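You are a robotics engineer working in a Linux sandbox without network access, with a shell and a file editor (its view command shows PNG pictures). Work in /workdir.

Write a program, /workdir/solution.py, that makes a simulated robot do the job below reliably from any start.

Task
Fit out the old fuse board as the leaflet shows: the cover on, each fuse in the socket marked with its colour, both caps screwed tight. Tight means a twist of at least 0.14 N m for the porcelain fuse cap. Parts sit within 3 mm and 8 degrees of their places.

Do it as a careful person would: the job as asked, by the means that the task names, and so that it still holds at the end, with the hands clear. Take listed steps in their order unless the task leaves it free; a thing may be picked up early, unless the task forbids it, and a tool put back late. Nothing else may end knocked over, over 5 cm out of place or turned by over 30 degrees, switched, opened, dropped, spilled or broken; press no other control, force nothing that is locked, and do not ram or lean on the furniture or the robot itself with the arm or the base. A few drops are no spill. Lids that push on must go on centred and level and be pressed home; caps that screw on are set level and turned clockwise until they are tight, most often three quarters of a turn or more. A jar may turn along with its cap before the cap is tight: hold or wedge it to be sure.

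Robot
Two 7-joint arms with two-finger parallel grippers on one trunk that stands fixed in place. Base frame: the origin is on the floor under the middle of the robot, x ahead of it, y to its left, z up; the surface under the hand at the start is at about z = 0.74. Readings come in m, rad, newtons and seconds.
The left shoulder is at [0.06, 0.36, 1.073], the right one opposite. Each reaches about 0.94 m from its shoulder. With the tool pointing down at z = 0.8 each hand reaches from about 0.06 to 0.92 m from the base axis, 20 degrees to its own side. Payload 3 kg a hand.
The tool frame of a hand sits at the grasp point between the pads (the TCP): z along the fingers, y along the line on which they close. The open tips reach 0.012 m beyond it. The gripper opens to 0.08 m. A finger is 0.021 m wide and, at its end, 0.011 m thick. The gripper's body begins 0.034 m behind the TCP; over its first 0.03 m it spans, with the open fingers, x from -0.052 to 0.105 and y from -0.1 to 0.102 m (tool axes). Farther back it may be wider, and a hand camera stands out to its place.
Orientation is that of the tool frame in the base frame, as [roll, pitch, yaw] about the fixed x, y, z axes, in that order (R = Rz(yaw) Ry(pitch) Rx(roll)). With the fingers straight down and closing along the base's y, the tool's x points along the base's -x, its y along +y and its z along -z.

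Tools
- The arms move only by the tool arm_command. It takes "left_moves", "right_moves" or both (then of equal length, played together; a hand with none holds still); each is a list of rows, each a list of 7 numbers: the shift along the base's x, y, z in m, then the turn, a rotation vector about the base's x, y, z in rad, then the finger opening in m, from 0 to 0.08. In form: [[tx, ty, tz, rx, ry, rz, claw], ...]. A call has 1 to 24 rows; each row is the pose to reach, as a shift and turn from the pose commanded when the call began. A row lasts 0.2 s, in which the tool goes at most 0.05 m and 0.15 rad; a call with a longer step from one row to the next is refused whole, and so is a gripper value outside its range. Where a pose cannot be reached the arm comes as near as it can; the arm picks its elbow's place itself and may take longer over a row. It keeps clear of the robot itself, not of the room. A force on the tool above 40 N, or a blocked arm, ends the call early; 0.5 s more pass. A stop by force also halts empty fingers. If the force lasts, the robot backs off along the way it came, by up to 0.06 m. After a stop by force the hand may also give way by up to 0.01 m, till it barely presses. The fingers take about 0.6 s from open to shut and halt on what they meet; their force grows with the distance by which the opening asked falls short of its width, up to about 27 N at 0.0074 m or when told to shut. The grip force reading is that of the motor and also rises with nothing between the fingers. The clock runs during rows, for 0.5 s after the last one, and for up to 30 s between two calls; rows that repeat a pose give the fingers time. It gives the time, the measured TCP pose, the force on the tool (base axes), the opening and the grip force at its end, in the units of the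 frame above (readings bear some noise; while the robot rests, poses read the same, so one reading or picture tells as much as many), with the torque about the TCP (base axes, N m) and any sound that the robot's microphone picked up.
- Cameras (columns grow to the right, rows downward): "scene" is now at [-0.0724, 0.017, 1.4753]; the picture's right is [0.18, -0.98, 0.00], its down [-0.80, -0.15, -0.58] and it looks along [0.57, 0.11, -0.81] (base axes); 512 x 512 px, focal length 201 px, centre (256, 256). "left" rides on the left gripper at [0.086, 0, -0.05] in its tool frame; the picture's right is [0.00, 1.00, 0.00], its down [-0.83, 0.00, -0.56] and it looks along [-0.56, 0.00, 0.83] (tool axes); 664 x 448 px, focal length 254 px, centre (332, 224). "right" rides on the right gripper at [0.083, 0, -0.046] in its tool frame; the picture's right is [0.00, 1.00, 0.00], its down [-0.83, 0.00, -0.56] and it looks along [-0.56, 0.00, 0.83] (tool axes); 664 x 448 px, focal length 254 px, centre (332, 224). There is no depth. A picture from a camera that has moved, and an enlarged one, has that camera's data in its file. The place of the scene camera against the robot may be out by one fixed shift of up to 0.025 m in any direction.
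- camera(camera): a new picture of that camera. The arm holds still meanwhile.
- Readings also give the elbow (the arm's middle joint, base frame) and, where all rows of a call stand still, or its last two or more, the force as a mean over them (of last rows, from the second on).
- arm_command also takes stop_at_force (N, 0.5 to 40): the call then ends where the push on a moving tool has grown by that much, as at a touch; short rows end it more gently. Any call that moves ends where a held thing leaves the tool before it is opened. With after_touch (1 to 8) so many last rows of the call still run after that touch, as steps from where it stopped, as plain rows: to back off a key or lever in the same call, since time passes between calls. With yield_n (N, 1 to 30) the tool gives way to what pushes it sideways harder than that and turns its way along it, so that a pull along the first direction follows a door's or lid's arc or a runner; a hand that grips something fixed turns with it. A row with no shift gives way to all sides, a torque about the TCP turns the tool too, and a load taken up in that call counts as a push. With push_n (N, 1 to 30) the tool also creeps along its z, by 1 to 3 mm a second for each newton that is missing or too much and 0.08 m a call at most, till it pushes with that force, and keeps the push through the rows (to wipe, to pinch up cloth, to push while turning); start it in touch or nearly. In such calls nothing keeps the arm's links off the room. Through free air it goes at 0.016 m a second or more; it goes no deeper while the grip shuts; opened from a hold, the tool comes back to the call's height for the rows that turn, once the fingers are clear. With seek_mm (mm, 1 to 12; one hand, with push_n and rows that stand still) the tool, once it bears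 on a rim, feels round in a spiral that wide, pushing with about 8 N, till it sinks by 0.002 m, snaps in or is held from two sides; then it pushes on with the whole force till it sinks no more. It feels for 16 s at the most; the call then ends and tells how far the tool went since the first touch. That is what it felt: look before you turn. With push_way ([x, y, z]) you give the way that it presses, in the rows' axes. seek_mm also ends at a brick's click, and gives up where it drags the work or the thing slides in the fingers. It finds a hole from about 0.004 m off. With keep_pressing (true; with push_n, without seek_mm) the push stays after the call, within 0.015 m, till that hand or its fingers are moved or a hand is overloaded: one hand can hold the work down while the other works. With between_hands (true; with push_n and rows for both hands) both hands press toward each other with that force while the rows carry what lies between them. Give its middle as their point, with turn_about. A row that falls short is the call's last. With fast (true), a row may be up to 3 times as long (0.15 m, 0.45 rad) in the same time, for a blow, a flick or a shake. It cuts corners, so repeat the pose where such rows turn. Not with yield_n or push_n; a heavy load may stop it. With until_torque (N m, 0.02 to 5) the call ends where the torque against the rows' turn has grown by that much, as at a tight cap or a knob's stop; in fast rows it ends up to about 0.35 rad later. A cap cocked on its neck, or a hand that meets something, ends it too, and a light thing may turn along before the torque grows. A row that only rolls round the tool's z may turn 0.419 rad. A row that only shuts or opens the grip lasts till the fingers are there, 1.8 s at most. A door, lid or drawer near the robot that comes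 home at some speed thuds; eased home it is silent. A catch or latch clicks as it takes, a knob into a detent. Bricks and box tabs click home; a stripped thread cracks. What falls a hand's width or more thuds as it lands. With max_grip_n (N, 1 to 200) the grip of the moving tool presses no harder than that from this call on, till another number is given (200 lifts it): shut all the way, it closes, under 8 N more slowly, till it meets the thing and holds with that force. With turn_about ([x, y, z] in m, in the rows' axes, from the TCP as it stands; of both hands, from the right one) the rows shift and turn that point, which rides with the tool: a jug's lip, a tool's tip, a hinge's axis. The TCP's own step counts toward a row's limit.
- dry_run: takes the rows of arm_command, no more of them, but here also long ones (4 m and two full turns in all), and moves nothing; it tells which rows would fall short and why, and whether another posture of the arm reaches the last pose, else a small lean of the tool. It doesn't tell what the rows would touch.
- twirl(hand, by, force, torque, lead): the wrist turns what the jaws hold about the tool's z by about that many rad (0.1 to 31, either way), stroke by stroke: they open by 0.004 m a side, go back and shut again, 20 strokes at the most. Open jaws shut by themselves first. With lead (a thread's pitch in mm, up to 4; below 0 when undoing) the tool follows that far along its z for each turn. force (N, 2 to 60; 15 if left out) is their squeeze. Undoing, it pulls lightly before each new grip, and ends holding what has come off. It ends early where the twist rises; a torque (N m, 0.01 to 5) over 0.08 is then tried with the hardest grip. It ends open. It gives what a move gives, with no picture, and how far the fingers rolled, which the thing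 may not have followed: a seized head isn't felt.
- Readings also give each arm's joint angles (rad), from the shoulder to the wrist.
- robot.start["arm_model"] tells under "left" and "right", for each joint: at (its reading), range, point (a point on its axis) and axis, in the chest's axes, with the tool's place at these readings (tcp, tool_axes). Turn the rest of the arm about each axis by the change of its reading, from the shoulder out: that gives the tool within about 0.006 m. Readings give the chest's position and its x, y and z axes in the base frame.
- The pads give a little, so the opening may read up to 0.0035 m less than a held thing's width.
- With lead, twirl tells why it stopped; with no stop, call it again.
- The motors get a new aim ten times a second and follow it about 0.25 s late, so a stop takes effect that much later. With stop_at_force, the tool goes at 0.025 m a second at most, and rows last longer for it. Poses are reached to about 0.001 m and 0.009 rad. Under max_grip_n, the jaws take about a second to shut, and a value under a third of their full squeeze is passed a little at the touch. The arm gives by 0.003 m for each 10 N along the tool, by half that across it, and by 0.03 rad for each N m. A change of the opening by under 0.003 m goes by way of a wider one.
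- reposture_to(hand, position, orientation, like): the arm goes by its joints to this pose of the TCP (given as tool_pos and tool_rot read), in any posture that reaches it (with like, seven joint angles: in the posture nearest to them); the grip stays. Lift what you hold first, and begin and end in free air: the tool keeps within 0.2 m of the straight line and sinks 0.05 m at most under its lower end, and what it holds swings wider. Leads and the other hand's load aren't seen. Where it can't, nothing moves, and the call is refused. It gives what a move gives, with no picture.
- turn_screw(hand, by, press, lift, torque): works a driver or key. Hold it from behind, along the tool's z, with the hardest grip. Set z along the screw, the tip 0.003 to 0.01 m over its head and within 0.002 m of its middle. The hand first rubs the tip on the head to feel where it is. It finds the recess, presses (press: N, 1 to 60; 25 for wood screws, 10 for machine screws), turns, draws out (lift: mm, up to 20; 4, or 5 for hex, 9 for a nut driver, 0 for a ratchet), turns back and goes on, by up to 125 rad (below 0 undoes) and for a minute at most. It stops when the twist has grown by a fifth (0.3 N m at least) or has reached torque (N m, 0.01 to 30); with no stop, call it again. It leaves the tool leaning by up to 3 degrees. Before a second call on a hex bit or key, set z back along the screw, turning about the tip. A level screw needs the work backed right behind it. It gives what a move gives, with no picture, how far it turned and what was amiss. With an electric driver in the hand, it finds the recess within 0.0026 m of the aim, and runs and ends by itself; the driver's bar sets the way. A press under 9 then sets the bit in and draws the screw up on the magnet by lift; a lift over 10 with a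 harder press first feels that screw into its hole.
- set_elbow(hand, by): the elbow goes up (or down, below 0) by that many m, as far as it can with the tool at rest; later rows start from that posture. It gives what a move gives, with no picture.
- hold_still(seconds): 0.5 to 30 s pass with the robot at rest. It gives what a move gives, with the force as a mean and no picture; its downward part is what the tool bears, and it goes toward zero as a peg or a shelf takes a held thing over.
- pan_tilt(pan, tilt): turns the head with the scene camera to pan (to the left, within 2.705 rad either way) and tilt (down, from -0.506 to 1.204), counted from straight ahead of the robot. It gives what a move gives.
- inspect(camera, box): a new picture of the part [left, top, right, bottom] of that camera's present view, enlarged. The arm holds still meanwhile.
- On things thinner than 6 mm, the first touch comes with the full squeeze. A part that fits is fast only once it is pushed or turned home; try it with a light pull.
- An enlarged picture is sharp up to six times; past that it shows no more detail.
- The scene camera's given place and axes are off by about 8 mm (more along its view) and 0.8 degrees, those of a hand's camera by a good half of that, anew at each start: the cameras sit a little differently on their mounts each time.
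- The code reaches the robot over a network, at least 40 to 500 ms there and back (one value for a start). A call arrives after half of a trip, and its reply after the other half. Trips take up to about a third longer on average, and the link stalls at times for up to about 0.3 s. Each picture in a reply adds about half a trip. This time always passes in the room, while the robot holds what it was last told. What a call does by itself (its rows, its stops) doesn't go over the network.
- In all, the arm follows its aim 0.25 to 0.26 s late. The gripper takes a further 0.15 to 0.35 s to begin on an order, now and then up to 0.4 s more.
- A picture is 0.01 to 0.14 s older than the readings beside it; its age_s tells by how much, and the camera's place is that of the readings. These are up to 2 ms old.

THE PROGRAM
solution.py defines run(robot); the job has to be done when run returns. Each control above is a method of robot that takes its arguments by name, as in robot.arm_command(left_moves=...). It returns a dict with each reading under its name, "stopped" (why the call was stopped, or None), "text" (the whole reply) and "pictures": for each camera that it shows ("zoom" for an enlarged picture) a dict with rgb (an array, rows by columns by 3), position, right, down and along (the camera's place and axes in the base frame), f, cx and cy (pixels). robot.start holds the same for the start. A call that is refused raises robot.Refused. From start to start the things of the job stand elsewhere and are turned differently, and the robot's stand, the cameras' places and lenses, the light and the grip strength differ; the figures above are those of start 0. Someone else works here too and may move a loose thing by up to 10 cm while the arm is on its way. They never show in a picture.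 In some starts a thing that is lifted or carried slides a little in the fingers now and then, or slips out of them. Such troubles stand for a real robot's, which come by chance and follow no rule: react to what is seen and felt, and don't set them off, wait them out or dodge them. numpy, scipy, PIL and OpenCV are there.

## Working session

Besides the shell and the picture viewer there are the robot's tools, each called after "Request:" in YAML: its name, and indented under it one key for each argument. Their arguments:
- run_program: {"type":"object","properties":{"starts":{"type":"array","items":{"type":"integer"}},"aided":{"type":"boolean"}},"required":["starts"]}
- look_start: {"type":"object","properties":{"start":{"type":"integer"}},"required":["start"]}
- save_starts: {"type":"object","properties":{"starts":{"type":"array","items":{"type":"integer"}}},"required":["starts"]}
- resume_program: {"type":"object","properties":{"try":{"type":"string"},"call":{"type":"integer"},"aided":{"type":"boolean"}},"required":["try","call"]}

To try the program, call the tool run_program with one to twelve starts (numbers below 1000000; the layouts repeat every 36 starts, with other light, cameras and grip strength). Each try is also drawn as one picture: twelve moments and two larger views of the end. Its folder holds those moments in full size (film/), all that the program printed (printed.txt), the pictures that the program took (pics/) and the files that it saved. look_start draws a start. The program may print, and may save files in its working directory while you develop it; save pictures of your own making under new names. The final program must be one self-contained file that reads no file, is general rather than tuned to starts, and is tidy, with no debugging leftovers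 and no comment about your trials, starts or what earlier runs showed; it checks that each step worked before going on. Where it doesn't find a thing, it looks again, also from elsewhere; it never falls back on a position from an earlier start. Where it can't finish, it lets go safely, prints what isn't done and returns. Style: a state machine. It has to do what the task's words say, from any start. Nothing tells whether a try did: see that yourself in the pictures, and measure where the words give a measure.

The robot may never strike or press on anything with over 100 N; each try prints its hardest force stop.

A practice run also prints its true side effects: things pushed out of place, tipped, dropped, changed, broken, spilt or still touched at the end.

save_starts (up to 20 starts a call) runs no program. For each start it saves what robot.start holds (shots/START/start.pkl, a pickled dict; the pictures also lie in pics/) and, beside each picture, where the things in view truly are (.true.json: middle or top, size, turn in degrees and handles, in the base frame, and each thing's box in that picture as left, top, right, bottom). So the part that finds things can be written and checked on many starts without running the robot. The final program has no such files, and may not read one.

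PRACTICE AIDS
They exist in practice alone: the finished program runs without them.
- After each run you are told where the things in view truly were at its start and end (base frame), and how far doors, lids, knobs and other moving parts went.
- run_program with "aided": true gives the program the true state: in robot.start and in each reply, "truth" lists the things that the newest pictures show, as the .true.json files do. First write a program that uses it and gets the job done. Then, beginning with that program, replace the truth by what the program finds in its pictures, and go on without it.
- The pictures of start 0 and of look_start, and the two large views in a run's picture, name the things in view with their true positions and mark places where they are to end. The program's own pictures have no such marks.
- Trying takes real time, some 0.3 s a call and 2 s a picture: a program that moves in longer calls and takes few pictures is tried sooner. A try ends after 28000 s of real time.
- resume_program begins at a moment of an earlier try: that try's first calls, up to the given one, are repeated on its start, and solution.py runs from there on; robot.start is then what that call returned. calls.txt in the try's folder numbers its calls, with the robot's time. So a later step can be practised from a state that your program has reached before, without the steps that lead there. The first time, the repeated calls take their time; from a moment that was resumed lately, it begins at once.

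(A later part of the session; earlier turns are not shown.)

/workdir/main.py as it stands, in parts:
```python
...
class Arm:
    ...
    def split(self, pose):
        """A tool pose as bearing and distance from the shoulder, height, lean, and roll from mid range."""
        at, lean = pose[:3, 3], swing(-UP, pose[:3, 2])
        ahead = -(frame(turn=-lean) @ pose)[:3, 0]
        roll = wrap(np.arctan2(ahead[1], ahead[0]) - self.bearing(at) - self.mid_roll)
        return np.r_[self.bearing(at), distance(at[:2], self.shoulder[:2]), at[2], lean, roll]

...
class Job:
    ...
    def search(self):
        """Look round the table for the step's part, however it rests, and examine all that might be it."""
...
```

```bash
cd /workdir && cat src/c_detect.py src/d_scene.py; cat dbg.py; cat inj.sh build.sh ed.py st.sh lg.sh; ls
```

```text
# For each kind: its telling materials (the first shows when it is upright), the height and the radius of that
# patch, and the turns to try.
CUES = {
    "board": (["slate"], 0.02, 0.09, np.arange(0, 360, 10)),
    "cover": (["brown"], 0.025, 0.055, np.arange(0, 180, 10)),
    "stand": (["blue"], 0.04, 0.016, np.arange(0, 180, 10)),
    "green fuse": (["green"], 0.034, 0.014, [0]),
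    "red fuse": (["red"], 0.034, 0.014, [0]),
    "cap": (["porcelain", "brass"], 0.026, 0.017, [0]),
}
CELL = 0.003
GRID = np.stack(np.meshgrid(np.arange(0.1, 1.15, CELL), np.arange(-0.9, 0.65, CELL), [0.0]), -1)[:, :, 0]
DISC = np.array([spot for spot in product(np.linspace(-1, 1, 29), repeat=2) if np.hypot(*spot) <= 1])
CUBE = np.array(list(product(np.linspace(-1, 1, 9), repeat=3)))
SQUARE = CUBE[CUBE[:, 2] == 0]
ON_TABLE = np.array([0.01, 0.01, 0.004, 0, 0, 0.2])


def patches(views, materials, radius, heights, known=()):
    """Where at these heights most pictures show these materials unexpectedly, the clearest place first."""
    narrow, wide = ((int(factor * radius / CELL) | 1,) * 2 for factor in (1.7, 5))
    grounds = [view.explained(known) for view in views]
    images = [np.dstack([np.max([view.map(name) - ground for name in materials], axis=0, initial=0), ground])
              for view, ground in zip(views, grounds)]
    levels, layers = [GRID + (TABLE + height) * UP for height in heights], []
    for level in levels:
        plans = [sample(image, view.project(level)) for view, image in zip(views, images)]
        plan, ground = cv2.split(np.sort(plans, axis=0)[len(views) // 2])
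        patch = cv2.blur(cv2.blur(plan, narrow), narrow) - 0.7 * cv2.blur(plan, wide)
        layers.append((patch, patch * cv2.blur(ground, wide) ** 2))
    patch, strength = np.max(layers, axis=0)
    places = np.choose(np.argmax(layers, axis=0)[0][..., None], levels)
    peaks = (patch == cv2.dilate(patch, np.ones(narrow))) & (strength > 0.005)
    return places[peaks][np.argsort(-strength[peaks])]


def by_colour(views, kind, poses, lattice, known=()):
    """A thing in each of these poses, shifted within the lattice to suit the pictures' colours; the best first."""
    nudges = lattice * (0.01 + 0.3 * CUES[kind][2])
    first = Thing(kind, poses[0])
    globe = first.middle + np.linalg.norm(first.points - first.middle, axis=1).max() * unit(CUBE)
    matches = 0
    for view in views:
        middle, ground = view.project(first.middle), view.explained(known)
        probes = middle + np.linalg.norm(view.project(globe) - middle, axis=1).max() * DISC
        drawn = []
        for pose in poses:
            outlines = view.outlines(Thing(kind, pose))
            names = np.array([""] + [entry[0] for entry in outlines] + [""])
            drawn.append(names.take(look_up(view.draw(outlines), probes[None])[0], mode="clip"))
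        shifted = probes[:, None] + view.project(first.middle + nudges) - middle
        matches = matches + 0.4 * sample(ground, shifted).sum(0)  # a part stands free
        for name in {material for material, _ in SHAPES[kind]}:
            gain = view.map(name) * (2 if name in ("red", "green") else 1) - ground
            matches = matches + np.float32(np.array(drawn) == name) @ sample(gain, shifted)
    return [Thing(kind, frame(nudges[matches[k].argmax()]) @ poses[k]) for k in np.argsort(-matches.max(1))]


def share_in_view(view, thing):
    return float(view.shows(thing.points[None]).mean())


def bare_share(view, thing, shrink):
    """How much of the thing's shrunken outline the picture shows as bare table."""
    points = thing.middle + shrink * (thing.points - thing.middle)
    return float(sample(view.map("table"), view.project(points[None])).mean())


def detect(view, kind):
    """The things of one kind that a picture shows upright on the table, the surest first."""
    materials, height, radius, turns = CUES[kind]
    slack = ON_TABLE * (1, 1, 1, 1, 1, len(turns) > 1)
    found = []
    for place in patches([view], materials[:1], radius, [height])[:3 if len(turns) > 1 else 6]:
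        thing = by_colour([view], kind, [frame(place - height * UP, np.radians(turn) * UP) for turn in turns], SQUARE)[0]
        if share_in_view(view, thing) > 0.6:
            fit(thing, [view], slack, 0.005 + 0.1 * radius)
            sight = thing.at - view.pose[:3, 3]
            thing.pose = frame(sight * (TABLE - thing.at[2]) / sight[2]) @ thing.pose
            found.append(thing)
    return sorted(found, key=lambda thing: -thing.score)


def survey_maps(views):
    """Two maps of the table, 1 where it is bare, -1 where not, 0 where unseen: by the pictures' mean, and by any."""
    points = GRID + TABLE * UP
    bare = np.array([sample(view.map("table"), view.project(points)) for view in views])
    seen = np.array([view.shows(points) for view in views])
    return (2 * bare - seen).sum(0) / np.maximum(seen.sum(0), 1), 2 * bare.max(0) - seen.max(0)


def cells(points):
    return (points[..., :2] - GRID[0, 0, :2]) / CELL


def find_leaflets(views, plans, in_front):
    """The leaflets that face a point, found by the notch of their width that they leave in the bare table."""
    step = 0.005
    span = np.arange(-140, 141) * step
    patch = np.stack(np.meshgrid(span + 0.55, span, [0.0]), -1)[:, :, 0]
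    depth, side = np.meshgrid(np.arange(-12, 13) * step, np.abs(np.arange(-50, 51)) * step)
    edge = np.float32(-np.sign(depth) * (np.abs(depth) < 0.027) * (side < 0.208))
    ends = np.float32((depth > 0) * (side > 0.213) * (side < 0.242))
    found = []
    for angle in np.radians(np.arange(-90, 91, 2)):
        points = apply(spin(angle), patch)
        edge_fit, ends_fit = (cv2.filter2D(sample(plan, cells(points)), -1, kernel / np.abs(kernel).sum())
                              for plan, kernel in zip(plans, (edge, ends)))
        score = (edge_fit + 0.3 * ends_fit) * (edge_fit > 0.55) * (ends_fit > 0.2)
        score *= patch[..., 0] > apply(spin(-angle), in_front)[0] + 0.05
        peaks = (score == cv2.dilate(score, np.ones((41, 41)))) & (score > 0.75)
        found += [Thing("leaflet", frame(foot + TABLE * UP, angle * UP) @ frame((0.0965, 0, 0)), value)
                  for foot, value in zip(points[peaks], score[peaks])]
    return apart([leaflet for leaflet in found if all(bare_share(view, leaflet, 0.9) < 0.2 for view in views)], 0.4)


def apart(things, gap):
    """The things without those that lie near a surer one."""
    kept = []
    for thing in sorted(things, key=lambda thing: -thing.score):
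        if all(distance(thing.middle[:2], other.middle[:2]) > gap for other in kept):
            kept.append(thing)
    return kept


# ---------------------------------------------------------------- what stands on the table

GLIMPSED, FAINT, SURE = 0.25, 0.4, 0.6  # match scores: enough at close range, worth a closer look, beyond doubt
FLAT = np.array([0.01, 0.01, 0, 0, 0, 0.1])
RESTING = np.array([0.01, 0.01, 0.002, 0, 0, 0.2])
LEANING = np.array([0.01, 0.01, 0.01, 0.3, 0.3, 0.3])
LOOSE_KINDS = "cover", "green fuse", "red fuse", "cap", "stand"


class Scene:
    """The board with what is fitted to it, the leaflets, and the loose things."""

    def __init__(self, board):
        self.board = board
        self.labels = "green", "red"
        self.fitted = {}
        self.leaflets, self.loose = [], []
        self.bare = np.zeros(GRID.shape[:2], np.float32)

    def survey(self, views):
        """Take stock from whole pictures of the board's surroundings."""
        spots = apply(self.board.pose, np.array([[(x + shift, LABEL_Y, SLAB_TOP) for x in SOCKET_X]
                                                 for shift in (-18, 18)]) * MM)
        greenness = sum(sample(view.map("green") - view.map("red"), view.project(spots)).sum(0) for view in views)
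        self.labels = ("green", "red") if greenness[0] > greenness[1] else ("red", "green")
        self.reshape_board()
        plans = survey_maps(views)
        self.bare = plans[0]
        self.leaflets = find_leaflets(views, plans, self.board.at)
        for view in views:
            self.note(view)

    def note(self, view):
        """Bring the things that stand upright on the table up to date with a whole picture."""
        self.loose = [thing for thing in self.loose if bare_share(view, thing, 0.5) < 0.75]
        for thing in chain(*(detect(view, kind) for kind in LOOSE_KINDS)):
            if thing.score > SURE and not self.behind_fixtures(view, thing):
                self.loose = [old for old in self.loose if old.kind != thing.kind or distance(old.at, thing.at) > 0.02]
            if thing.score > FAINT and not self.behind_fixtures(view, thing):
                self.loose.append(thing)
        self.loose = apart(self.loose, 0.027)

    def behind_fixtures(self, view, thing):
        return any(view.covers(fixture, thing.at) for fixture in [self.board, *self.leaflets])

    def settle(self, part):
        """Enter a part that was seen well, in place of all that was taken to be there."""
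        outline = cKDTree(np.vstack([part.points, part.middle])[:, :2])
        self.loose = [thing for thing in self.loose if outline.query(thing.middle[:2])[0] > 0.009] + [part]

    def suspects(self, views, kind):
        """Places on the table or on the board where the pictures hint at a part of this kind."""
        for view, leaflet in product(views, self.leaflets):
            view.hide(leaflet.points)
        over_board = (np.abs(apply(inverse(self.board.pose), GRID)[..., :2]) < (0.11, 0.075)).all(-1, keepdims=True)
        tallest = max(Thing(kind, stance).middle[2] for stance in stances(kind)) + 0.01
        heights = [np.where(over_board, height, min(height, tallest)) for height in np.arange(0.012, 0.1, 0.01)]
        materials, _, radius, _ = CUES[kind]
        return patches(views, materials, radius, heights, self.known)

    def identify(self, views, kind, place, likely):
        """The part near this place, in whichever pose fits all pictures best; the likely one is tried as well."""
        middle = Thing(kind, UPRIGHT).middle
        turns = Rotation.random(1500 if kind == "cover" else 300, random_state=0).as_rotvec()
        guesses = by_colour(views, kind, [frame(place, turn) @ frame(-middle) for turn in turns], CUBE, self.known)[:6]
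        guesses += [Thing(kind, guess.pose @ frame(middle, (np.pi, 0, 0)) @ frame(-middle)) for guess in guesses]
        for guess, within in product([*guesses, likely], (0.01, 0.004)):
            fit(guess, views, LEANING, within, behind=self.board)
        return max([guess for guess in guesses if not self.is_fitted(guess)] + [likely],
                   key=lambda thing: thing.support * (1.3 if thing is likely else 1))

    @property
    def known(self):
        return [thing for thing in self.loose if thing.kind == "stand" and thing.score > SURE] + [self.board]

    def is_fitted(self, part):
        """Is this one of the parts that are already on the board?"""
        seats = [self.place_on_board(label, PARTS[kind].seat) for label, kind in self.fitted.items() if kind == part.kind]
        return any(distance(Thing(part.kind, seat).middle, part.middle) < 0.025 for seat in seats)

    def follow_board(self, *views):
        """Fit the board anew, wherever in the pictures it now is; tells whether it was found."""
        nearby = (frame((x, y, 0)) @ self.board.pose for x, y in product((0, -0.014, 0.014), repeat=2))
        for poses in (lambda: nearby, lambda: [board.pose for board in detect(views[-1], "board")]):
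            for pose in poses():
                board = fit(Thing("board", pose, shape=self.board.shape), views, FLAT, 0.008)
                if board.score > SURE:
                    self.board = board
                    return True
        return False

    def place_on_board(self, label, height):
        """The pose over the socket with this label, or between both sockets for None."""
        x = SOCKET_X[self.labels.index(label)] if label else 0
        return self.board.pose @ frame((x * MM, SOCKET_Y * MM, height))

    def reshape_board(self):
        """Let the board's shape include the parts on it."""
        self.board.shape = board_shape(self.labels, covered=None in self.fitted)
        for label in set(self.fitted) - {None}:
            kind = self.fitted[label]
            seat = inverse(self.board.pose) @ self.place_on_board(label, PARTS[kind].seat)
            pieces = [(material, apply(seat, points)) for material, points in SHAPES[kind]]
            self.board.shape += [(material, np.maximum(points, (-1, -1, RIM_TOP * MM)))
                                 for material, points in pieces if points[:, 2].max() > RIM_TOP * MM]

    def obstacles(self, but=None):
        return np.vstack([thing.points for thing in [self.board, *self.leaflets, *self.loose] if thing is not but])

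    def free_spots(self, radius, but=None):
        """Places on the table with nothing within this radius, the nearest to the board first."""
        size = int(2 * (radius + 0.01) / CELL) | 1
        spots = GRID[::10, ::10][cv2.blur(self.bare, (size, size))[::10, ::10] > 0.85] + TABLE * UP
        spots = spots[cKDTree(self.obstacles(but)[:, :2]).query(spots[:, :2])[0] > radius + 0.02]
        return sorted(spots, key=lambda spot: distance(spot, self.board.at))


# ---- development hooks
import pickle as _pickle, functools as _ft, time as _time
np.set_printoptions(precision=3, suppress=True, linewidth=200)
_count = [0]
_look = Arm.look
_log = open("log.txt", "w")
_job = [None]
def _p(*a):
    print(*a, file=_log); _log.flush()
def _saving_look(self, zoom_on=None):
    view = _look(self, zoom_on)
    j = _job[0]
    _pickle.dump(dict(rgb=np.uint8(view.rgb), focal=view.focal, centre=view.centre, given=view.given, tool=view.tool, gap=self.gap, mount=view.mount.copy(), side=self.side, t=self.readings["t"],
                      in_hand=j.in_hand, step=j.steps[:1], board=j.scene and (j.scene.board.pose, j.scene.board.shape)), open("v%03d.pkl" % _count[0], "wb"))
    _p("    v%03d" % _count[0], "zoom" if zoom_on is not None else "whole")
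    _count[0] += 1
    return view
Arm.look = _saving_look
_call = Arm.call
def _logging_call(self, control, **a):
    r = _call(self, control, **a)
    rows = a.get(self.side + "_moves", [])
    _p("      %.1f %s %d rows %s pos %s gap %.4f F %s %s %s" % (r["t"], control, len(rows), {k: v for k, v in a.items() if not k.endswith("moves") and control != "reposture_to"} or "", np.round(self.pose[:3, 3], 4).tolist(), self.gap, str(r[self.side + "_ft_force"]) + " Tz %.2f" % self.twist + " W%.1f" % (self.mirror * self.joints[0] - self.bearing(self.wrist(self.pose))) + (" J%s" % np.round(self.joints, 1).tolist() if "short" in r["text"] or control == "reposture_to" else ""), (r["stopped"] or "")[:90],
        " | ".join(l for l in r["text"].split("\n") if any(w in l for w in ("short", "sound", "rolled", "since", "heard")))))
    return r
Arm.call = _logging_call
_fit = fit
def fit(thing, views, slack, start_within, *a, **k):
    before = thing.at.copy()
    _fit(thing, views, slack, start_within, *a, **k)
    import sys
    who = sys._getframe(1).f_code.co_name
    if who not in ("detect", "follow_board", "identify") and not (who == "<genexpr>" and sys._getframe(2).f_code.co_name not in ("approach", "seen_in_place")):
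        _p("      fit[%s] %s score %.2f at %s moved %s tilt %.1f" % (who, thing.kind, thing.score, np.round(thing.at, 4).tolist(), np.round((thing.at - before) * 1000, 1), np.degrees(np.arccos(min(1, thing.pose[2, 2])))))
    return thing
def _wrap(name):
    f = getattr(Job, name)
    @_ft.wraps(f)
    def g(self):
        _job[0] = self
        _p("%.1f %s %s" % (self.arm.readings["t"], name.upper(), self.steps[:1])); t0 = _time.process_time()
        try:
            nxt = f(self)
        except Exception as e:
            _p("  !!", repr(e)); raise
        if name in ("survey", "search", "approach", "recover") and self.scene:
            _p("   loose:", [(t.kind, np.round(t.at[:2], 3).tolist(), round(t.score, 2)) for t in self.scene.loose])
        if name == "survey":
            _p("   leaflets:", [(np.round(t.at[:2], 3).tolist(), round(np.degrees(rotvec(t.pose)[2]))) for t in self.scene.leaflets], self.scene.labels, self.arm.mount * 1000)
        if name == "prepare" and self.plan:
            p = self.plan; _p("   plan: cost %.2f %s pick %s gripcost %.2f spot %s" % (p.cost, p.arm.side, p.arm.split(p.pick), p.grip.cost, None if p.spot is None else p.spot[:3, 3]))
        if _time.process_time() - t0 > 3: _p("   cpu %.1f" % (_time.process_time() - t0))
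        return nxt
    setattr(Job, name, g)
for _n in "find_board survey choose search prepare drag approach grasp carry set_aside put_down insert check seat tighten next_step recover give_up finish".split():
    _wrap(_n)
_identify = Scene.identify
def _log_identify(self, views, kind, place, likely):
    part = _identify(self, views, kind, place, likely)
    _pickle.dump(dict(kind=kind, place=place, leaflets=[l.pose for l in self.leaflets], found=part.pose, score=part.score), open("id%03d.pkl" % (_count[0] - 3), "wb"))
    _p("   IDENTIFY v%d at %s -> score %.2f support %.0f middle %s z-axis %s tilt %.0f" % (_count[0] - 3, place, part.score, part.support, part.middle, part.pose[:3, 2], np.degrees(np.arccos(np.clip(part.pose[2, 2], -1, 1)))))
    return part
Scene.identify = _log_identify
#!/bin/bash
cd /workdir; ./build.sh; cat inj.py >> solution.py; echo "$1" >> solution.py
#!/bin/bash
cd /workdir; cat src/[a-z]_*.py > main.py; if [ "$1" = clean ]; then cp main.py solution.py; else cat main.py dbg.py > solution.py; fi
def sub(f,a,b):
    f='/workdir/src/'+f; s=open(f).read(); assert s.count(a)==1,(f,s.count(a),a); open(f,'w').write(s.replace(a,b))
def between(f,a,b,new):
    f='/workdir/src/'+f; s=open(f).read(); assert s.count(a)==1,(f,a); i=s.index(a); j=s.index(b,i+1); open(f,'w').write(s[:i]+new+s[j:])
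#!/bin/bash
# st.sh run : the states, setbacks and identifications
grep -n -E "^[0-9.]+ [A-Z_]+|!!|IDENT|TRUTH|INJECT|plan:|left the tool" runs/$1/log.txt | sed -e "s/\[('//" -e "s/')\]//" -e "s/', '/ /" -e "s/', None)\]//" | cut -c1-${2:-170} | awk '/^[0-9]+:[0-9.]+ [A-Z]/{split($1,a,":"); printf "%s ", a[1]":"$2; next}{print ""; sub(/^[0-9]+: */,""); print "   "$0}' | grep -v '^$'; echo
#!/bin/bash
# lg.sh run from to : compact log
cut -c1-${4:-200} runs/$1/log.txt | sed -n "$2,$3p" | grep -v -E "arm_command 1 rows  pos.*Tz -?[0-9.]+ W[-0-9.]+ *$" | sed -e 's/arm_command //' -e 's/stopped in row/SIR/' -e 's/(right hand): //' -e 's/^      / /'
a.out
b.out
bak
body.py
build.sh
cases.pkl
cases2.pkl
crop.py
dbg.py
devlib.py
e1.py
e10.py
e11.py
e12.py
e13.py
e14.py
e15.py
e16.py
e17.py
e18.py
e19.py
e2.py
e20.py
e21.py
e22.py
e23.py
e3.py
e4.py
e5.py
e6.py
e7.py
e8.py
e9.py
ed.py
geo1.py
geo2.py
geo3.py
inj.py
inj.sh
lay.py
lg.sh
log.txt
m17r.npy
main.py
mont.py
o.png
o2.png
old_main.py
ov.py
pics
plot6.py
runs
shapefit.py
shots
sim.py
slides.py
solution.py
src
st.sh
start0
stat0.py
stat1.py
t1.py
t10.py
t11.out
t11.py
t12.py
t13.py
t14.py
t15.py
t16.py
t17.py
t18.py
t18b.out
t19.py
t2.py
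t3.py
t4.py
t5.py
t6.py
t7.py
t8.py
t9.py
tl.py
tr.py
u1.out
u1.py
u2.py
u3.py
u4.py
u5.py
u6.py
u7.py
v1.py
v2.py
v3.py
w1.py
w2.py
w3.py
w4.py
w5.py
w6.py
w7.py
x1.py
x2.py
```

```bash
cd /workdir && ls runs | tail -20; ./st.sh 041_start26 200 | tail -40; grep -n "other arm" runs/041_start26/log.txt | cut -c1-420 | head -12
```

```text
039_start26
039_start29
039_start31
039_start4
039_start9
040_start1
040_start13
040_start17
040_start24
040_start26
040_start8
041_start19
041_start2
041_start23
041_start26
041_start30
041_start33
041_start7
041_start8
042_start0
   plan: cost 7.43 right pick [ 1.161  0.587  0.76  -0.54  -0.53   0.     0.401] gripcost 2.38 spot None
423:APPROACH 
   !! Setback('the arm did not get to its pose')
428:RECOVER 431:SEARCH 
   IDENTIFY v73 at [0.298 0.174 0.752] -> score 0.88 support 187 middle [0.301 0.172 0.75 ] z-axis [-0.703  0.711 -0.002] tilt 90
   TRUTH [0.303, 0.17, 0.751] yaw 45.0 tilt 90 [0.737, 0.765]
455:PREPARE 
   plan: cost 8.41 right pick [ 1.161  0.587  0.76  -0.535 -0.529  0.     0.404] gripcost 2.38 spot None
457:APPROACH 
   !! Setback('the arm did not get to its pose')
462:RECOVER 465:SEARCH 
   IDENTIFY v79 at [0.298 0.174 0.752] -> score 0.86 support 177 middle [0.301 0.172 0.75 ] z-axis [-0.701  0.714  0.001] tilt 90
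   TRUTH [0.303, 0.17, 0.751] yaw 45.0 tilt 90 [0.737, 0.765]
489:PREPARE 
   plan: cost 9.39 right pick [ 1.161  0.588  0.76  -0.534 -0.525  0.     0.401] gripcost 2.38 spot None
491:APPROACH 
   !! Setback('the arm did not get to its pose')
496:RECOVER 499:SEARCH 
   IDENTIFY v85 at [0.298 0.174 0.752] -> score 0.89 support 192 middle [0.301 0.172 0.751] z-axis [-0.705  0.709  0.002] tilt 90
   TRUTH [0.303, 0.17, 0.751] yaw 45.0 tilt 90 [0.737, 0.765]
523:PREPARE 
   plan: cost 10.35 right pick [ 1.161  0.587  0.76  -0.53  -0.527  0.     0.407] gripcost 2.38 spot None
525:APPROACH 
   !! Setback('the arm did not get to its pose')
530:RECOVER 533:SEARCH 
   IDENTIFY v91 at [0.298 0.174 0.752] -> score 0.84 support 170 middle [0.301 0.171 0.751] z-axis [-0.705  0.709 -0.009] tilt 90
   TRUTH [0.303, 0.17, 0.751] yaw 45.0 tilt 90 [0.737, 0.765]
557:PREPARE 
   plan: cost 11.34 right pick [ 1.161  0.587  0.76  -0.538 -0.535  0.     0.407] gripcost 2.38 spot None
559:APPROACH 
   !! Setback('the arm did not get to its pose')
564:RECOVER 567:SEARCH 
   IDENTIFY v97 at [0.298 0.174 0.752] -> score 0.85 support 174 middle [0.301 0.172 0.751] z-axis [-0.7    0.714 -0.01 ] tilt 91
   TRUTH [0.303, 0.17, 0.751] yaw 45.0 tilt 90 [0.737, 0.765]
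591:PREPARE 
   plan: cost 12.37 right pick [ 1.161  0.587  0.76  -0.543 -0.532  0.     0.4  ] gripcost 2.38 spot None
593:APPROACH 
   !! Setback('the arm did not get to its pose')
598:GIVE_UP 599:FINISH 

209:      232.6 arm_command 8 rows  pos [0.2629, 0.2288, 1.0489] gap 0.0800 F [-0.7, 0.0, 0.9] Tz 0.02 W-0.3 J[1.0, 0.2, 0.3, 1.8, -0.3, 1.1, 1.6]  right hand out of reach, approached as far as the arm can: row 8 (row 8: the arm would meet the other arm; short by 0.013 m and 0.052 rad)
219:      249.0 arm_command 9 rows  pos [0.2522, 0.21, 1.0507] gap 0.0800 F [0.7, 0.2, 1.3] Tz 0.04 W-0.4 J[0.9, 0.2, 0.4, 1.9, -0.3, 1.0, 1.6]  right hand out of reach, approached as far as the arm can: row 9 (row 9: the arm would meet the other arm; short by 0.018 m and 0.07 rad)
264:      285.7 arm_command 7 rows  pos [0.225, 0.1969, 1.0492] gap 0.0797 F [-0.2, 0.8, -0.4] Tz -0.06 W-0.5 J[0.8, 0.2, 0.5, 1.9, -0.1, 1.2, 0.8]  right hand out of reach, approached as far as the arm can: row 3 (row 3: the arm would meet the other arm; short by 0.027 m and 0.087 rad)
274:      300.1 arm_command 8 rows  pos [0.1124, 0.1082, 1.0494] gap 0.0797 F [0.2, 0.4, -0.4] Tz -0.01 W-1.0 J[0.6, -0.4, 0.9, 2.4, 0.2, 0.9, 1.0]  right hand out of reach, approached as far as the arm can: row 6 (row 6: the arm would meet the other arm; short by 0.01 m and 0.035 rad)
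290:      310.8 arm_command 18 rows  pos [0.1233, 0.1184, 1.0932] gap 0.0358 F [0.8, 0.0, -0.4] Tz 0.03 W-0.1 J[1.5, -0.2, 0.0, 2.3, -0.2, 1.1, 1.1]  right hand out of reach, approached as far as the arm can: row 2 (row 2: the arm would meet the other arm; short by 0.012 m and 0.07 rad)
296:      313.3 arm_command 7 rows  pos [0.1222, 0.1175, 1.0932] gap 0.0800 F [-0.6, -0.6, -0.7] Tz -0.01 W-0.1 J[1.5, -0.2, 0.0, 2.3, -0.2, 1.1, 1.1]  right hand out of reach, approached as far as the arm can: row 1 (row 1: the arm would meet the other arm; short by 0.043 m and 0.035 rad)
308:      332.4 arm_command 8 rows  pos [0.1124, 0.1074, 1.0477] gap 0.0800 F [0.3, 0.3, -0.7] Tz 0.03 W-1.1 J[0.4, -0.5, 1.0, 2.4, 0.3, 0.9, 0.9]  right hand out of reach, approached as far as the arm can: row 6 (row 6: the arm would meet the other arm; short by 0.01 m and 0.035 rad)
324:      344.5 arm_command 18 rows  pos [0.1229, 0.1175, 1.0943] gap 0.0358 F [0.7, -0.1, -0.3] Tz 0.00 W-0.1 J[1.5, -0.2, 0.0, 2.3, -0.2, 1.1, 1.1]  right hand out of reach, approached as far as the arm can: row 2 (row 2: the arm would meet the other arm; short by 0.012 m and 0.07 rad)
330:      347.3 arm_command 7 rows  pos [0.1199, 0.1175, 1.0931] gap 0.0795 F [0.6, 1.2, 0.1] Tz 0.00 W-0.1 J[1.5, -0.2, 0.0, 2.3, -0.2, 1.1, 1.1]  right hand out of reach, approached as far as the arm can: row 1 (row 1: the arm would meet the other arm; short by 0.043 m and 0.035 rad)
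342:      367.6 arm_command 9 rows  pos [0.1125, 0.1064, 1.0499] gap 0.0795 F [0.0, -1.0, -0.6] Tz -0.01 W-1.1 J[0.4, -0.5, 1.0, 2.4, 0.3, 0.9, 0.9]  right hand out of reach, approached as far as the arm can: row 6 (row 6: the arm would meet the other arm; short by 0.008 m and 0.035 rad)
358:      379.7 arm_command 18 rows  pos [0.1231, 0.1165, 1.0926] gap 0.0359 F [-0.1, 0.1, 0.3] Tz -0.02 W-0.1 J[1.5, -0.2, 0.0, 2.3, -0.2, 1.1, 1.1]  right hand out of reach, approached as far as the arm can: row 2 (row 2: the arm would meet the other arm; short by 0.01 m and 0.07 rad)
364:      382.2 arm_command 7 rows  pos [0.1163, 0.1157, 1.0921] gap 0.0795 F [0.3, 0.3, 0.1] Tz 0.00 W-0.1 J[1.5, -0.2, 0.1, 2.3, -0.2, 1.1, 1.1]  right hand out of reach, approached as far as the arm can: row 1 (row 1: the arm would meet the other arm; short by 0.037 m and 0.035 rad)
```

```bash
cd /workdir && ./st.sh 041_start19 200 | tail -60; cat inj.py
```

```text
261:RECOVER 265:SEARCH 
   IDENTIFY v54 at [ 0.652 -0.009  0.752] -> score 0.80 support 155 middle [ 0.656 -0.003  0.75 ] z-axis [-0.205 -0.979 -0.006] tilt 90
   TRUTH [0.657, 0.0, 0.751] yaw -12.0 tilt 90 [0.74, 0.762]
288:PREPARE 
   plan: cost 6.66 left pick [-0.561  0.701  0.76   0.74  -0.155  0.    -0.43 ] gripcost 2.38 spot None
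290:APPROACH 295:GRASP 
   !! Setback('the fingers did not get down')
299:RECOVER 303:SEARCH 
   IDENTIFY v61 at [ 0.652 -0.009  0.752] -> score 0.81 support 156 middle [ 0.656 -0.004  0.751] z-axis [-0.198 -0.98  -0.003] tilt 90
   TRUTH [0.657, 0.0, 0.751] yaw -12.0 tilt 90 [0.74, 0.762]
326:PREPARE 
   plan: cost 7.61 left pick [-0.561  0.701  0.76   0.738 -0.149  0.    -0.424] gripcost 2.38 spot None
328:APPROACH 333:GRASP 
   !! Setback('the fingers did not get down')
337:RECOVER 341:SEARCH 
   IDENTIFY v68 at [ 0.652 -0.009  0.752] -> score 0.81 support 155 middle [ 0.656 -0.003  0.751] z-axis [-0.199 -0.98  -0.013] tilt 91
   TRUTH [0.657, 0.0, 0.751] yaw -12.0 tilt 90 [0.74, 0.762]
364:PREPARE 
   plan: cost 8.55 left pick [-0.561  0.701  0.76   0.747 -0.152  0.    -0.425] gripcost 2.38 spot None
366:APPROACH 371:GRASP 
   !! Setback('the fingers did not get down')
375:RECOVER 379:SEARCH 
   IDENTIFY v75 at [ 0.652 -0.009  0.752] -> score 0.82 support 159 middle [ 0.656 -0.004  0.75 ] z-axis [-0.2   -0.98  -0.004] tilt 90
   TRUTH [0.657, 0.0, 0.751] yaw -12.0 tilt 90 [0.74, 0.762]
402:PREPARE 
   plan: cost 9.52 left pick [-0.561  0.701  0.76   0.739 -0.151  0.    -0.426] gripcost 2.38 spot None
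404:APPROACH 411:GRASP 
   !! Setback('the fingers did not get down')
415:RECOVER 419:SEARCH 
   IDENTIFY v82 at [ 0.655 -0.009  0.752] -> score 0.83 support 162 middle [ 0.656 -0.004  0.751] z-axis [-0.21  -0.978 -0.   ] tilt 90
   TRUTH [0.657, 0.0, 0.751] yaw -12.0 tilt 90 [0.74, 0.762]
442:PREPARE 
   plan: cost 10.44 left pick [-0.561  0.701  0.76   0.733 -0.158  0.    -0.436] gripcost 2.38 spot None
444:APPROACH 449:GRASP 
   !! Setback('the fingers did not get down')
453:RECOVER 457:SEARCH 
   IDENTIFY v89 at [ 0.655 -0.009  0.752] -> score 0.80 support 150 middle [ 0.656 -0.004  0.75 ] z-axis [-0.2   -0.98  -0.005] tilt 90
   TRUTH [0.657, 0.0, 0.751] yaw -12.0 tilt 90 [0.74, 0.762]
480:PREPARE 
   plan: cost 11.43 left pick [-0.561  0.701  0.76   0.739 -0.151  0.    -0.426] gripcost 2.38 spot None
482:APPROACH 487:GRASP 
   !! Setback('the fingers did not get down')
491:RECOVER 495:SEARCH 
   IDENTIFY v96 at [ 0.652 -0.009  0.752] -> score 0.80 support 148 middle [ 0.656 -0.004  0.75 ] z-axis [-0.199 -0.98  -0.008] tilt 90
   TRUTH [0.657, 0.0, 0.751] yaw -12.0 tilt 90 [0.74, 0.762]
518:PREPARE 
   plan: cost 12.37 left pick [-0.561  0.701  0.76   0.743 -0.151  0.    -0.424] gripcost 2.38 spot None
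520:APPROACH 525:PREPARE 
   plan: cost 14.23 left pick [-0.559  0.7    0.761  0.743 -0.152  0.    -0.429] gripcost 3.38 spot None
527:APPROACH 532:GRASP 
   !! Setback('the fingers did not get down')
536:RECOVER 540:SEARCH 
   IDENTIFY v104 at [ 0.652 -0.009  0.752] -> score 0.79 support 148 middle [ 0.656 -0.004  0.75 ] z-axis [-0.203 -0.979 -0.001] tilt 90
   TRUTH [0.657, 0.0, 0.751] yaw -12.0 tilt 90 [0.74, 0.762]
563:PREPARE 
   plan: cost 14.33 left pick [-0.561  0.701  0.76   0.736 -0.153  0.    -0.429] gripcost 2.38 spot None
565:APPROACH 570:GRASP 
   !! Setback('the fingers did not get down')
574:GIVE_UP 575:FINISH 



# ---- injected troubles (development only)
_rng = np.random.default_rng(int(_time.time() * 1000) % 2 ** 31)
_state = [None]
_armed = {}
_NAMES = {"cover": "two-hole fuse cover", "red fuse": "red bottle fuse", "green fuse": "green bottle fuse", "cap": "porcelain fuse cap"}
def _truth():
    j = _job[0]
    found = [t for t in j.robot.camera(camera=j.arm.side).get("truth") or [] if t["name"] == _NAMES[j.kind]]
    for t in found: _p("      TRUTH", t["centre"], "yaw", t["yaw"], "tilt", t["tilt"], t["foot_top_z"])
    return found
_identify2 = Scene.identify
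def _identify3(self, *a):
    part = _identify2(self, *a)
    _pickle.dump(_truth(), open("tr%03d.pkl" % (_count[0] - 3), "wb"))
    return part
Scene.identify = _identify3
_rows = Arm.rows
def _dropping_rows(self, rows, **o):
    j = _job[0]
    key = len(j.steps)
    if key not in _armed:
        _armed[key] = _rng.choice(["grasp", "carry"], p=[LIFT_SHARE, 1 - LIFT_SHARE]) if _rng.random() < DROP.get(j.kind if j.steps else None, 0) else None
    if j.steps and j.holding and self.opening == 0 and _armed[key] == _state[0] and np.linalg.norm(rows[-1][:3]) > 0.03:
        _armed[key] = None
        k = _rng.integers(0, len(rows))
        moves = [[*map(float, row), 0.0] for row in rows[:k]] + [[*map(float, row), float(j.plan.grip.width + 0.008)] for row in (list(rows) + [rows[-1]] * 3)[k:k + 4]]
        if _state[0] == "grasp":
            moves = [[*map(float, np.array(rows[-1]) * f), 0.0] for f in np.array([0.5, 1]) * _rng.uniform(0.3, 1)]
            if _rng.random() < FLING:
                axis = j.arm.pose[:3, 1] * _rng.choice([1, -1]) if j.kind != "cover" or _rng.random() < 0.4 else j.arm.pose[:3, 0] * _rng.choice([1, -1])
                top = np.array(rows[-1]); top[2] = 0.09; angle = _rng.uniform(0.5, 0.9)
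                moves = [[*map(float, top * f), 0.0] for f in (0.4, 0.7, 1)] + [[*map(float, top[:3]), *map(float, axis * angle * f), 0.0] for f in np.linspace(0, 1, 8)[1:]]
            moves += [moves[-1][:6] + [float(j.plan.grip.width + 0.008)]] * 3
        _p("   INJECT drop in", _state[0], k, "of", len(rows))
        self.call("arm_command", **{self.side + "_moves": moves[:24]})
        _rows(self, [np.zeros(6)])
        return True
    return _rows(self, rows, **o)
Arm.rows = _dropping_rows
def _track(name):
    f = getattr(Job, name)
    @_ft.wraps(f)
    def g(self):
        _state[0] = name
        return f(self)
    setattr(Job, name, g)
for _n in "find_board survey choose search prepare drag approach grasp carry set_aside put_down insert check seat tighten next_step recover give_up finish".split():
    _track(_n)
_tool_for = Job.tool_for
_skewed = {}
def _skew_tool_for(self, goal, hold=None):
    pose = _tool_for(self, goal, hold)
    if _state[0] == "insert" and SKEW.get(self.kind) and len(self.steps) not in _skewed:
        a = _rng.uniform(0, 6.28); d = _rng.uniform(*SKEW[self.kind]); _skewed[len(self.steps)] = 1
        _p("   INJECT skew %.1f mm" % (d * 1000))
        pose = frame((d * np.cos(a), d * np.sin(a), 0)) @ pose
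    return pose
Job.tool_for = _skew_tool_for
DROP, SKEW, LIFT_SHARE, FLING = {}, {}, 0.35, 0.5
FORCE_DRAG = False
_dragged = set()
_picks = Job.picks
def _forced_picks(self, shift=(0, 0, 0)):
    if FORCE_DRAG and not any(shift) and self.target.pose[2, 2] < 0.9 and len(self.steps) not in _dragged:
        return []
    if any(shift): _dragged.add(len(self.steps)); _p("   INJECT drag", shift)
    return _picks(self, shift)
Job.picks = _forced_picks
```

```bash
cd /workdir && cat > y1.py <<'E'
import re,glob,collections,numpy as np
ev=collections.defaultdict(list); ok=[]
for f in sorted(glob.glob('runs/0[2-4]*/log.txt')):
    for l in open(f):
        m=re.search(r'pos \[([-\d.]+), ([-\d.]+), ([-\d.]+)\]',l)
        if not m: continue
        p=[float(x) for x in m.groups()]
        w=re.search(r'(right|left) hand out of reach.*?\(row \d+: ([^;]*);',l)
        if w: ev[(w.group(1),w.group(2))].append((f.split('/')[1],p))
for k,v in ev.items():
    print(k,len(v),len({a for a,_ in v}))
    seen=set()
    for a,p in v:
        key=(a,tuple(np.round(p,1)))
        if key in seen: continue
        seen.add(key)
        if len(seen)<22: print('    ',a,np.round(p,2))
E
python3 y1.py
```

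```text
('left', 'joint 7 at its end (1 is at the shoulder)') 51 3
     020_start0 [ 0.6  -0.    0.89]
     020_start0 [ 0.6  -0.    0.96]
     022_start0 [0.6  0.   0.88]
     022_start0 [ 0.6 -0.   1. ]
     022_start20 [ 0.68 -0.05  0.88]
     022_start20 [ 0.67 -0.05  0.89]
('right', "the arm would meet the robot's body") 51 4
     020_start10 [ 0.25 -0.34  0.81]
     020_start10 [ 0.25 -0.34  0.78]
     029_start38 [ 0.35 -0.41  0.82]
     035_start3 [0.21 0.12 1.05]
     035_start3 [ 0.2  -0.01  1.05]
     035_start3 [ 0.28 -0.01  1.05]
     035_start3 [ 0.21 -0.04  1.05]
     035_start3 [ 0.27 -0.02  1.05]
     041_start8 [ 0.35 -0.31  0.85]
     041_start8 [ 0.35 -0.3   0.85]
('right', 'the arm is stretched') 3 2
     035_start12 [ 0.73 -0.41  0.89]
     039_start22 [ 0.79 -0.23  0.85]
('right', 'joint 1 at its end (1 is at the shoulder)') 55 7
     035_start12 [0.47 0.1  0.85]
     035_start3 [0.61 0.05 1.05]
     035_start3 [0.46 0.13 1.05]
     035_start3 [0.46 0.13 1.05]
     036_start1 [0.7  0.02 0.84]
     036_start1 [0.7  0.01 1.  ]
     036_start12 [0.47 0.1  0.85]
     036_start12 [0.33 0.15 1.05]
     036_start12 [0.34 0.15 1.05]
     036_start12 [0.48 0.1  0.95]
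     036_start26 [0.5  0.1  0.85]
     036_start26 [0.35 0.14 1.05]
     036_start26 [0.35 0.14 1.05]
     036_start26 [0.35 0.14 1.05]
     036_start26 [0.51 0.08 1.02]
     036_start26 [0.35 0.14 1.05]
     036_start3 [0.39 0.13 1.05]
     040_start24 [ 0.74 -0.05  0.86]
     040_start24 [ 0.73 -0.05  1.01]
('right', 'the arm would meet the other arm') 74 7
     035_start12 [0.2  0.19 1.05]
     035_start12 [0.2  0.19 1.05]
     035_start3 [0.2  0.17 1.05]
     035_start3 [0.24 0.31 1.05]
     035_start3 [0.22 0.21 1.05]
     036_start14 [0.23 0.26 1.05]
     036_start14 [0.23 0.2  1.05]
     036_start14 [0.23 0.19 1.05]
     039_start31 [0.24 0.27 1.05]
     039_start31 [0.26 0.21 1.05]
     040_start26 [0.26 0.21 1.05]
     040_start8 [0.18 0.14 1.05]
     040_start8 [0.15 0.12 1.05]
     040_start8 [0.24 0.2  1.05]
     041_start26 [0.26 0.23 1.05]
     041_start26 [0.25 0.21 1.05]
     041_start26 [0.22 0.2  1.05]
     041_start26 [0.11 0.11 1.05]
     041_start26 [0.12 0.12 1.09]
('right', 'joint 1, 2 at its end (1 is at the shoulder)') 9 3
     035_start3 [ 0.23 -0.11  1.05]
     035_start3 [ 0.22 -0.08  1.05]
     036_start3 [ 0.22 -0.08  1.05]
     036_start3 [ 0.22 -0.08  1.05]
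     041_start33 [0.62 0.14 0.79]
('left', 'the arm would meet the other arm') 4 1
     036_start14 [ 0.14 -0.16  1.05]
     036_start14 [ 0.22 -0.27  1.05]
     036_start14 [ 0.2  -0.24  1.05]
('left', 'the arm is stretched') 11 2
     039_start13 [ 0.72 -0.12  0.87]
     041_start23 [ 0.47 -0.16  0.82]
('right', 'joint 6 at its end (1 is at the shoulder)') 1 1
     039_start9 [ 0.84 -0.27  0.88]
```

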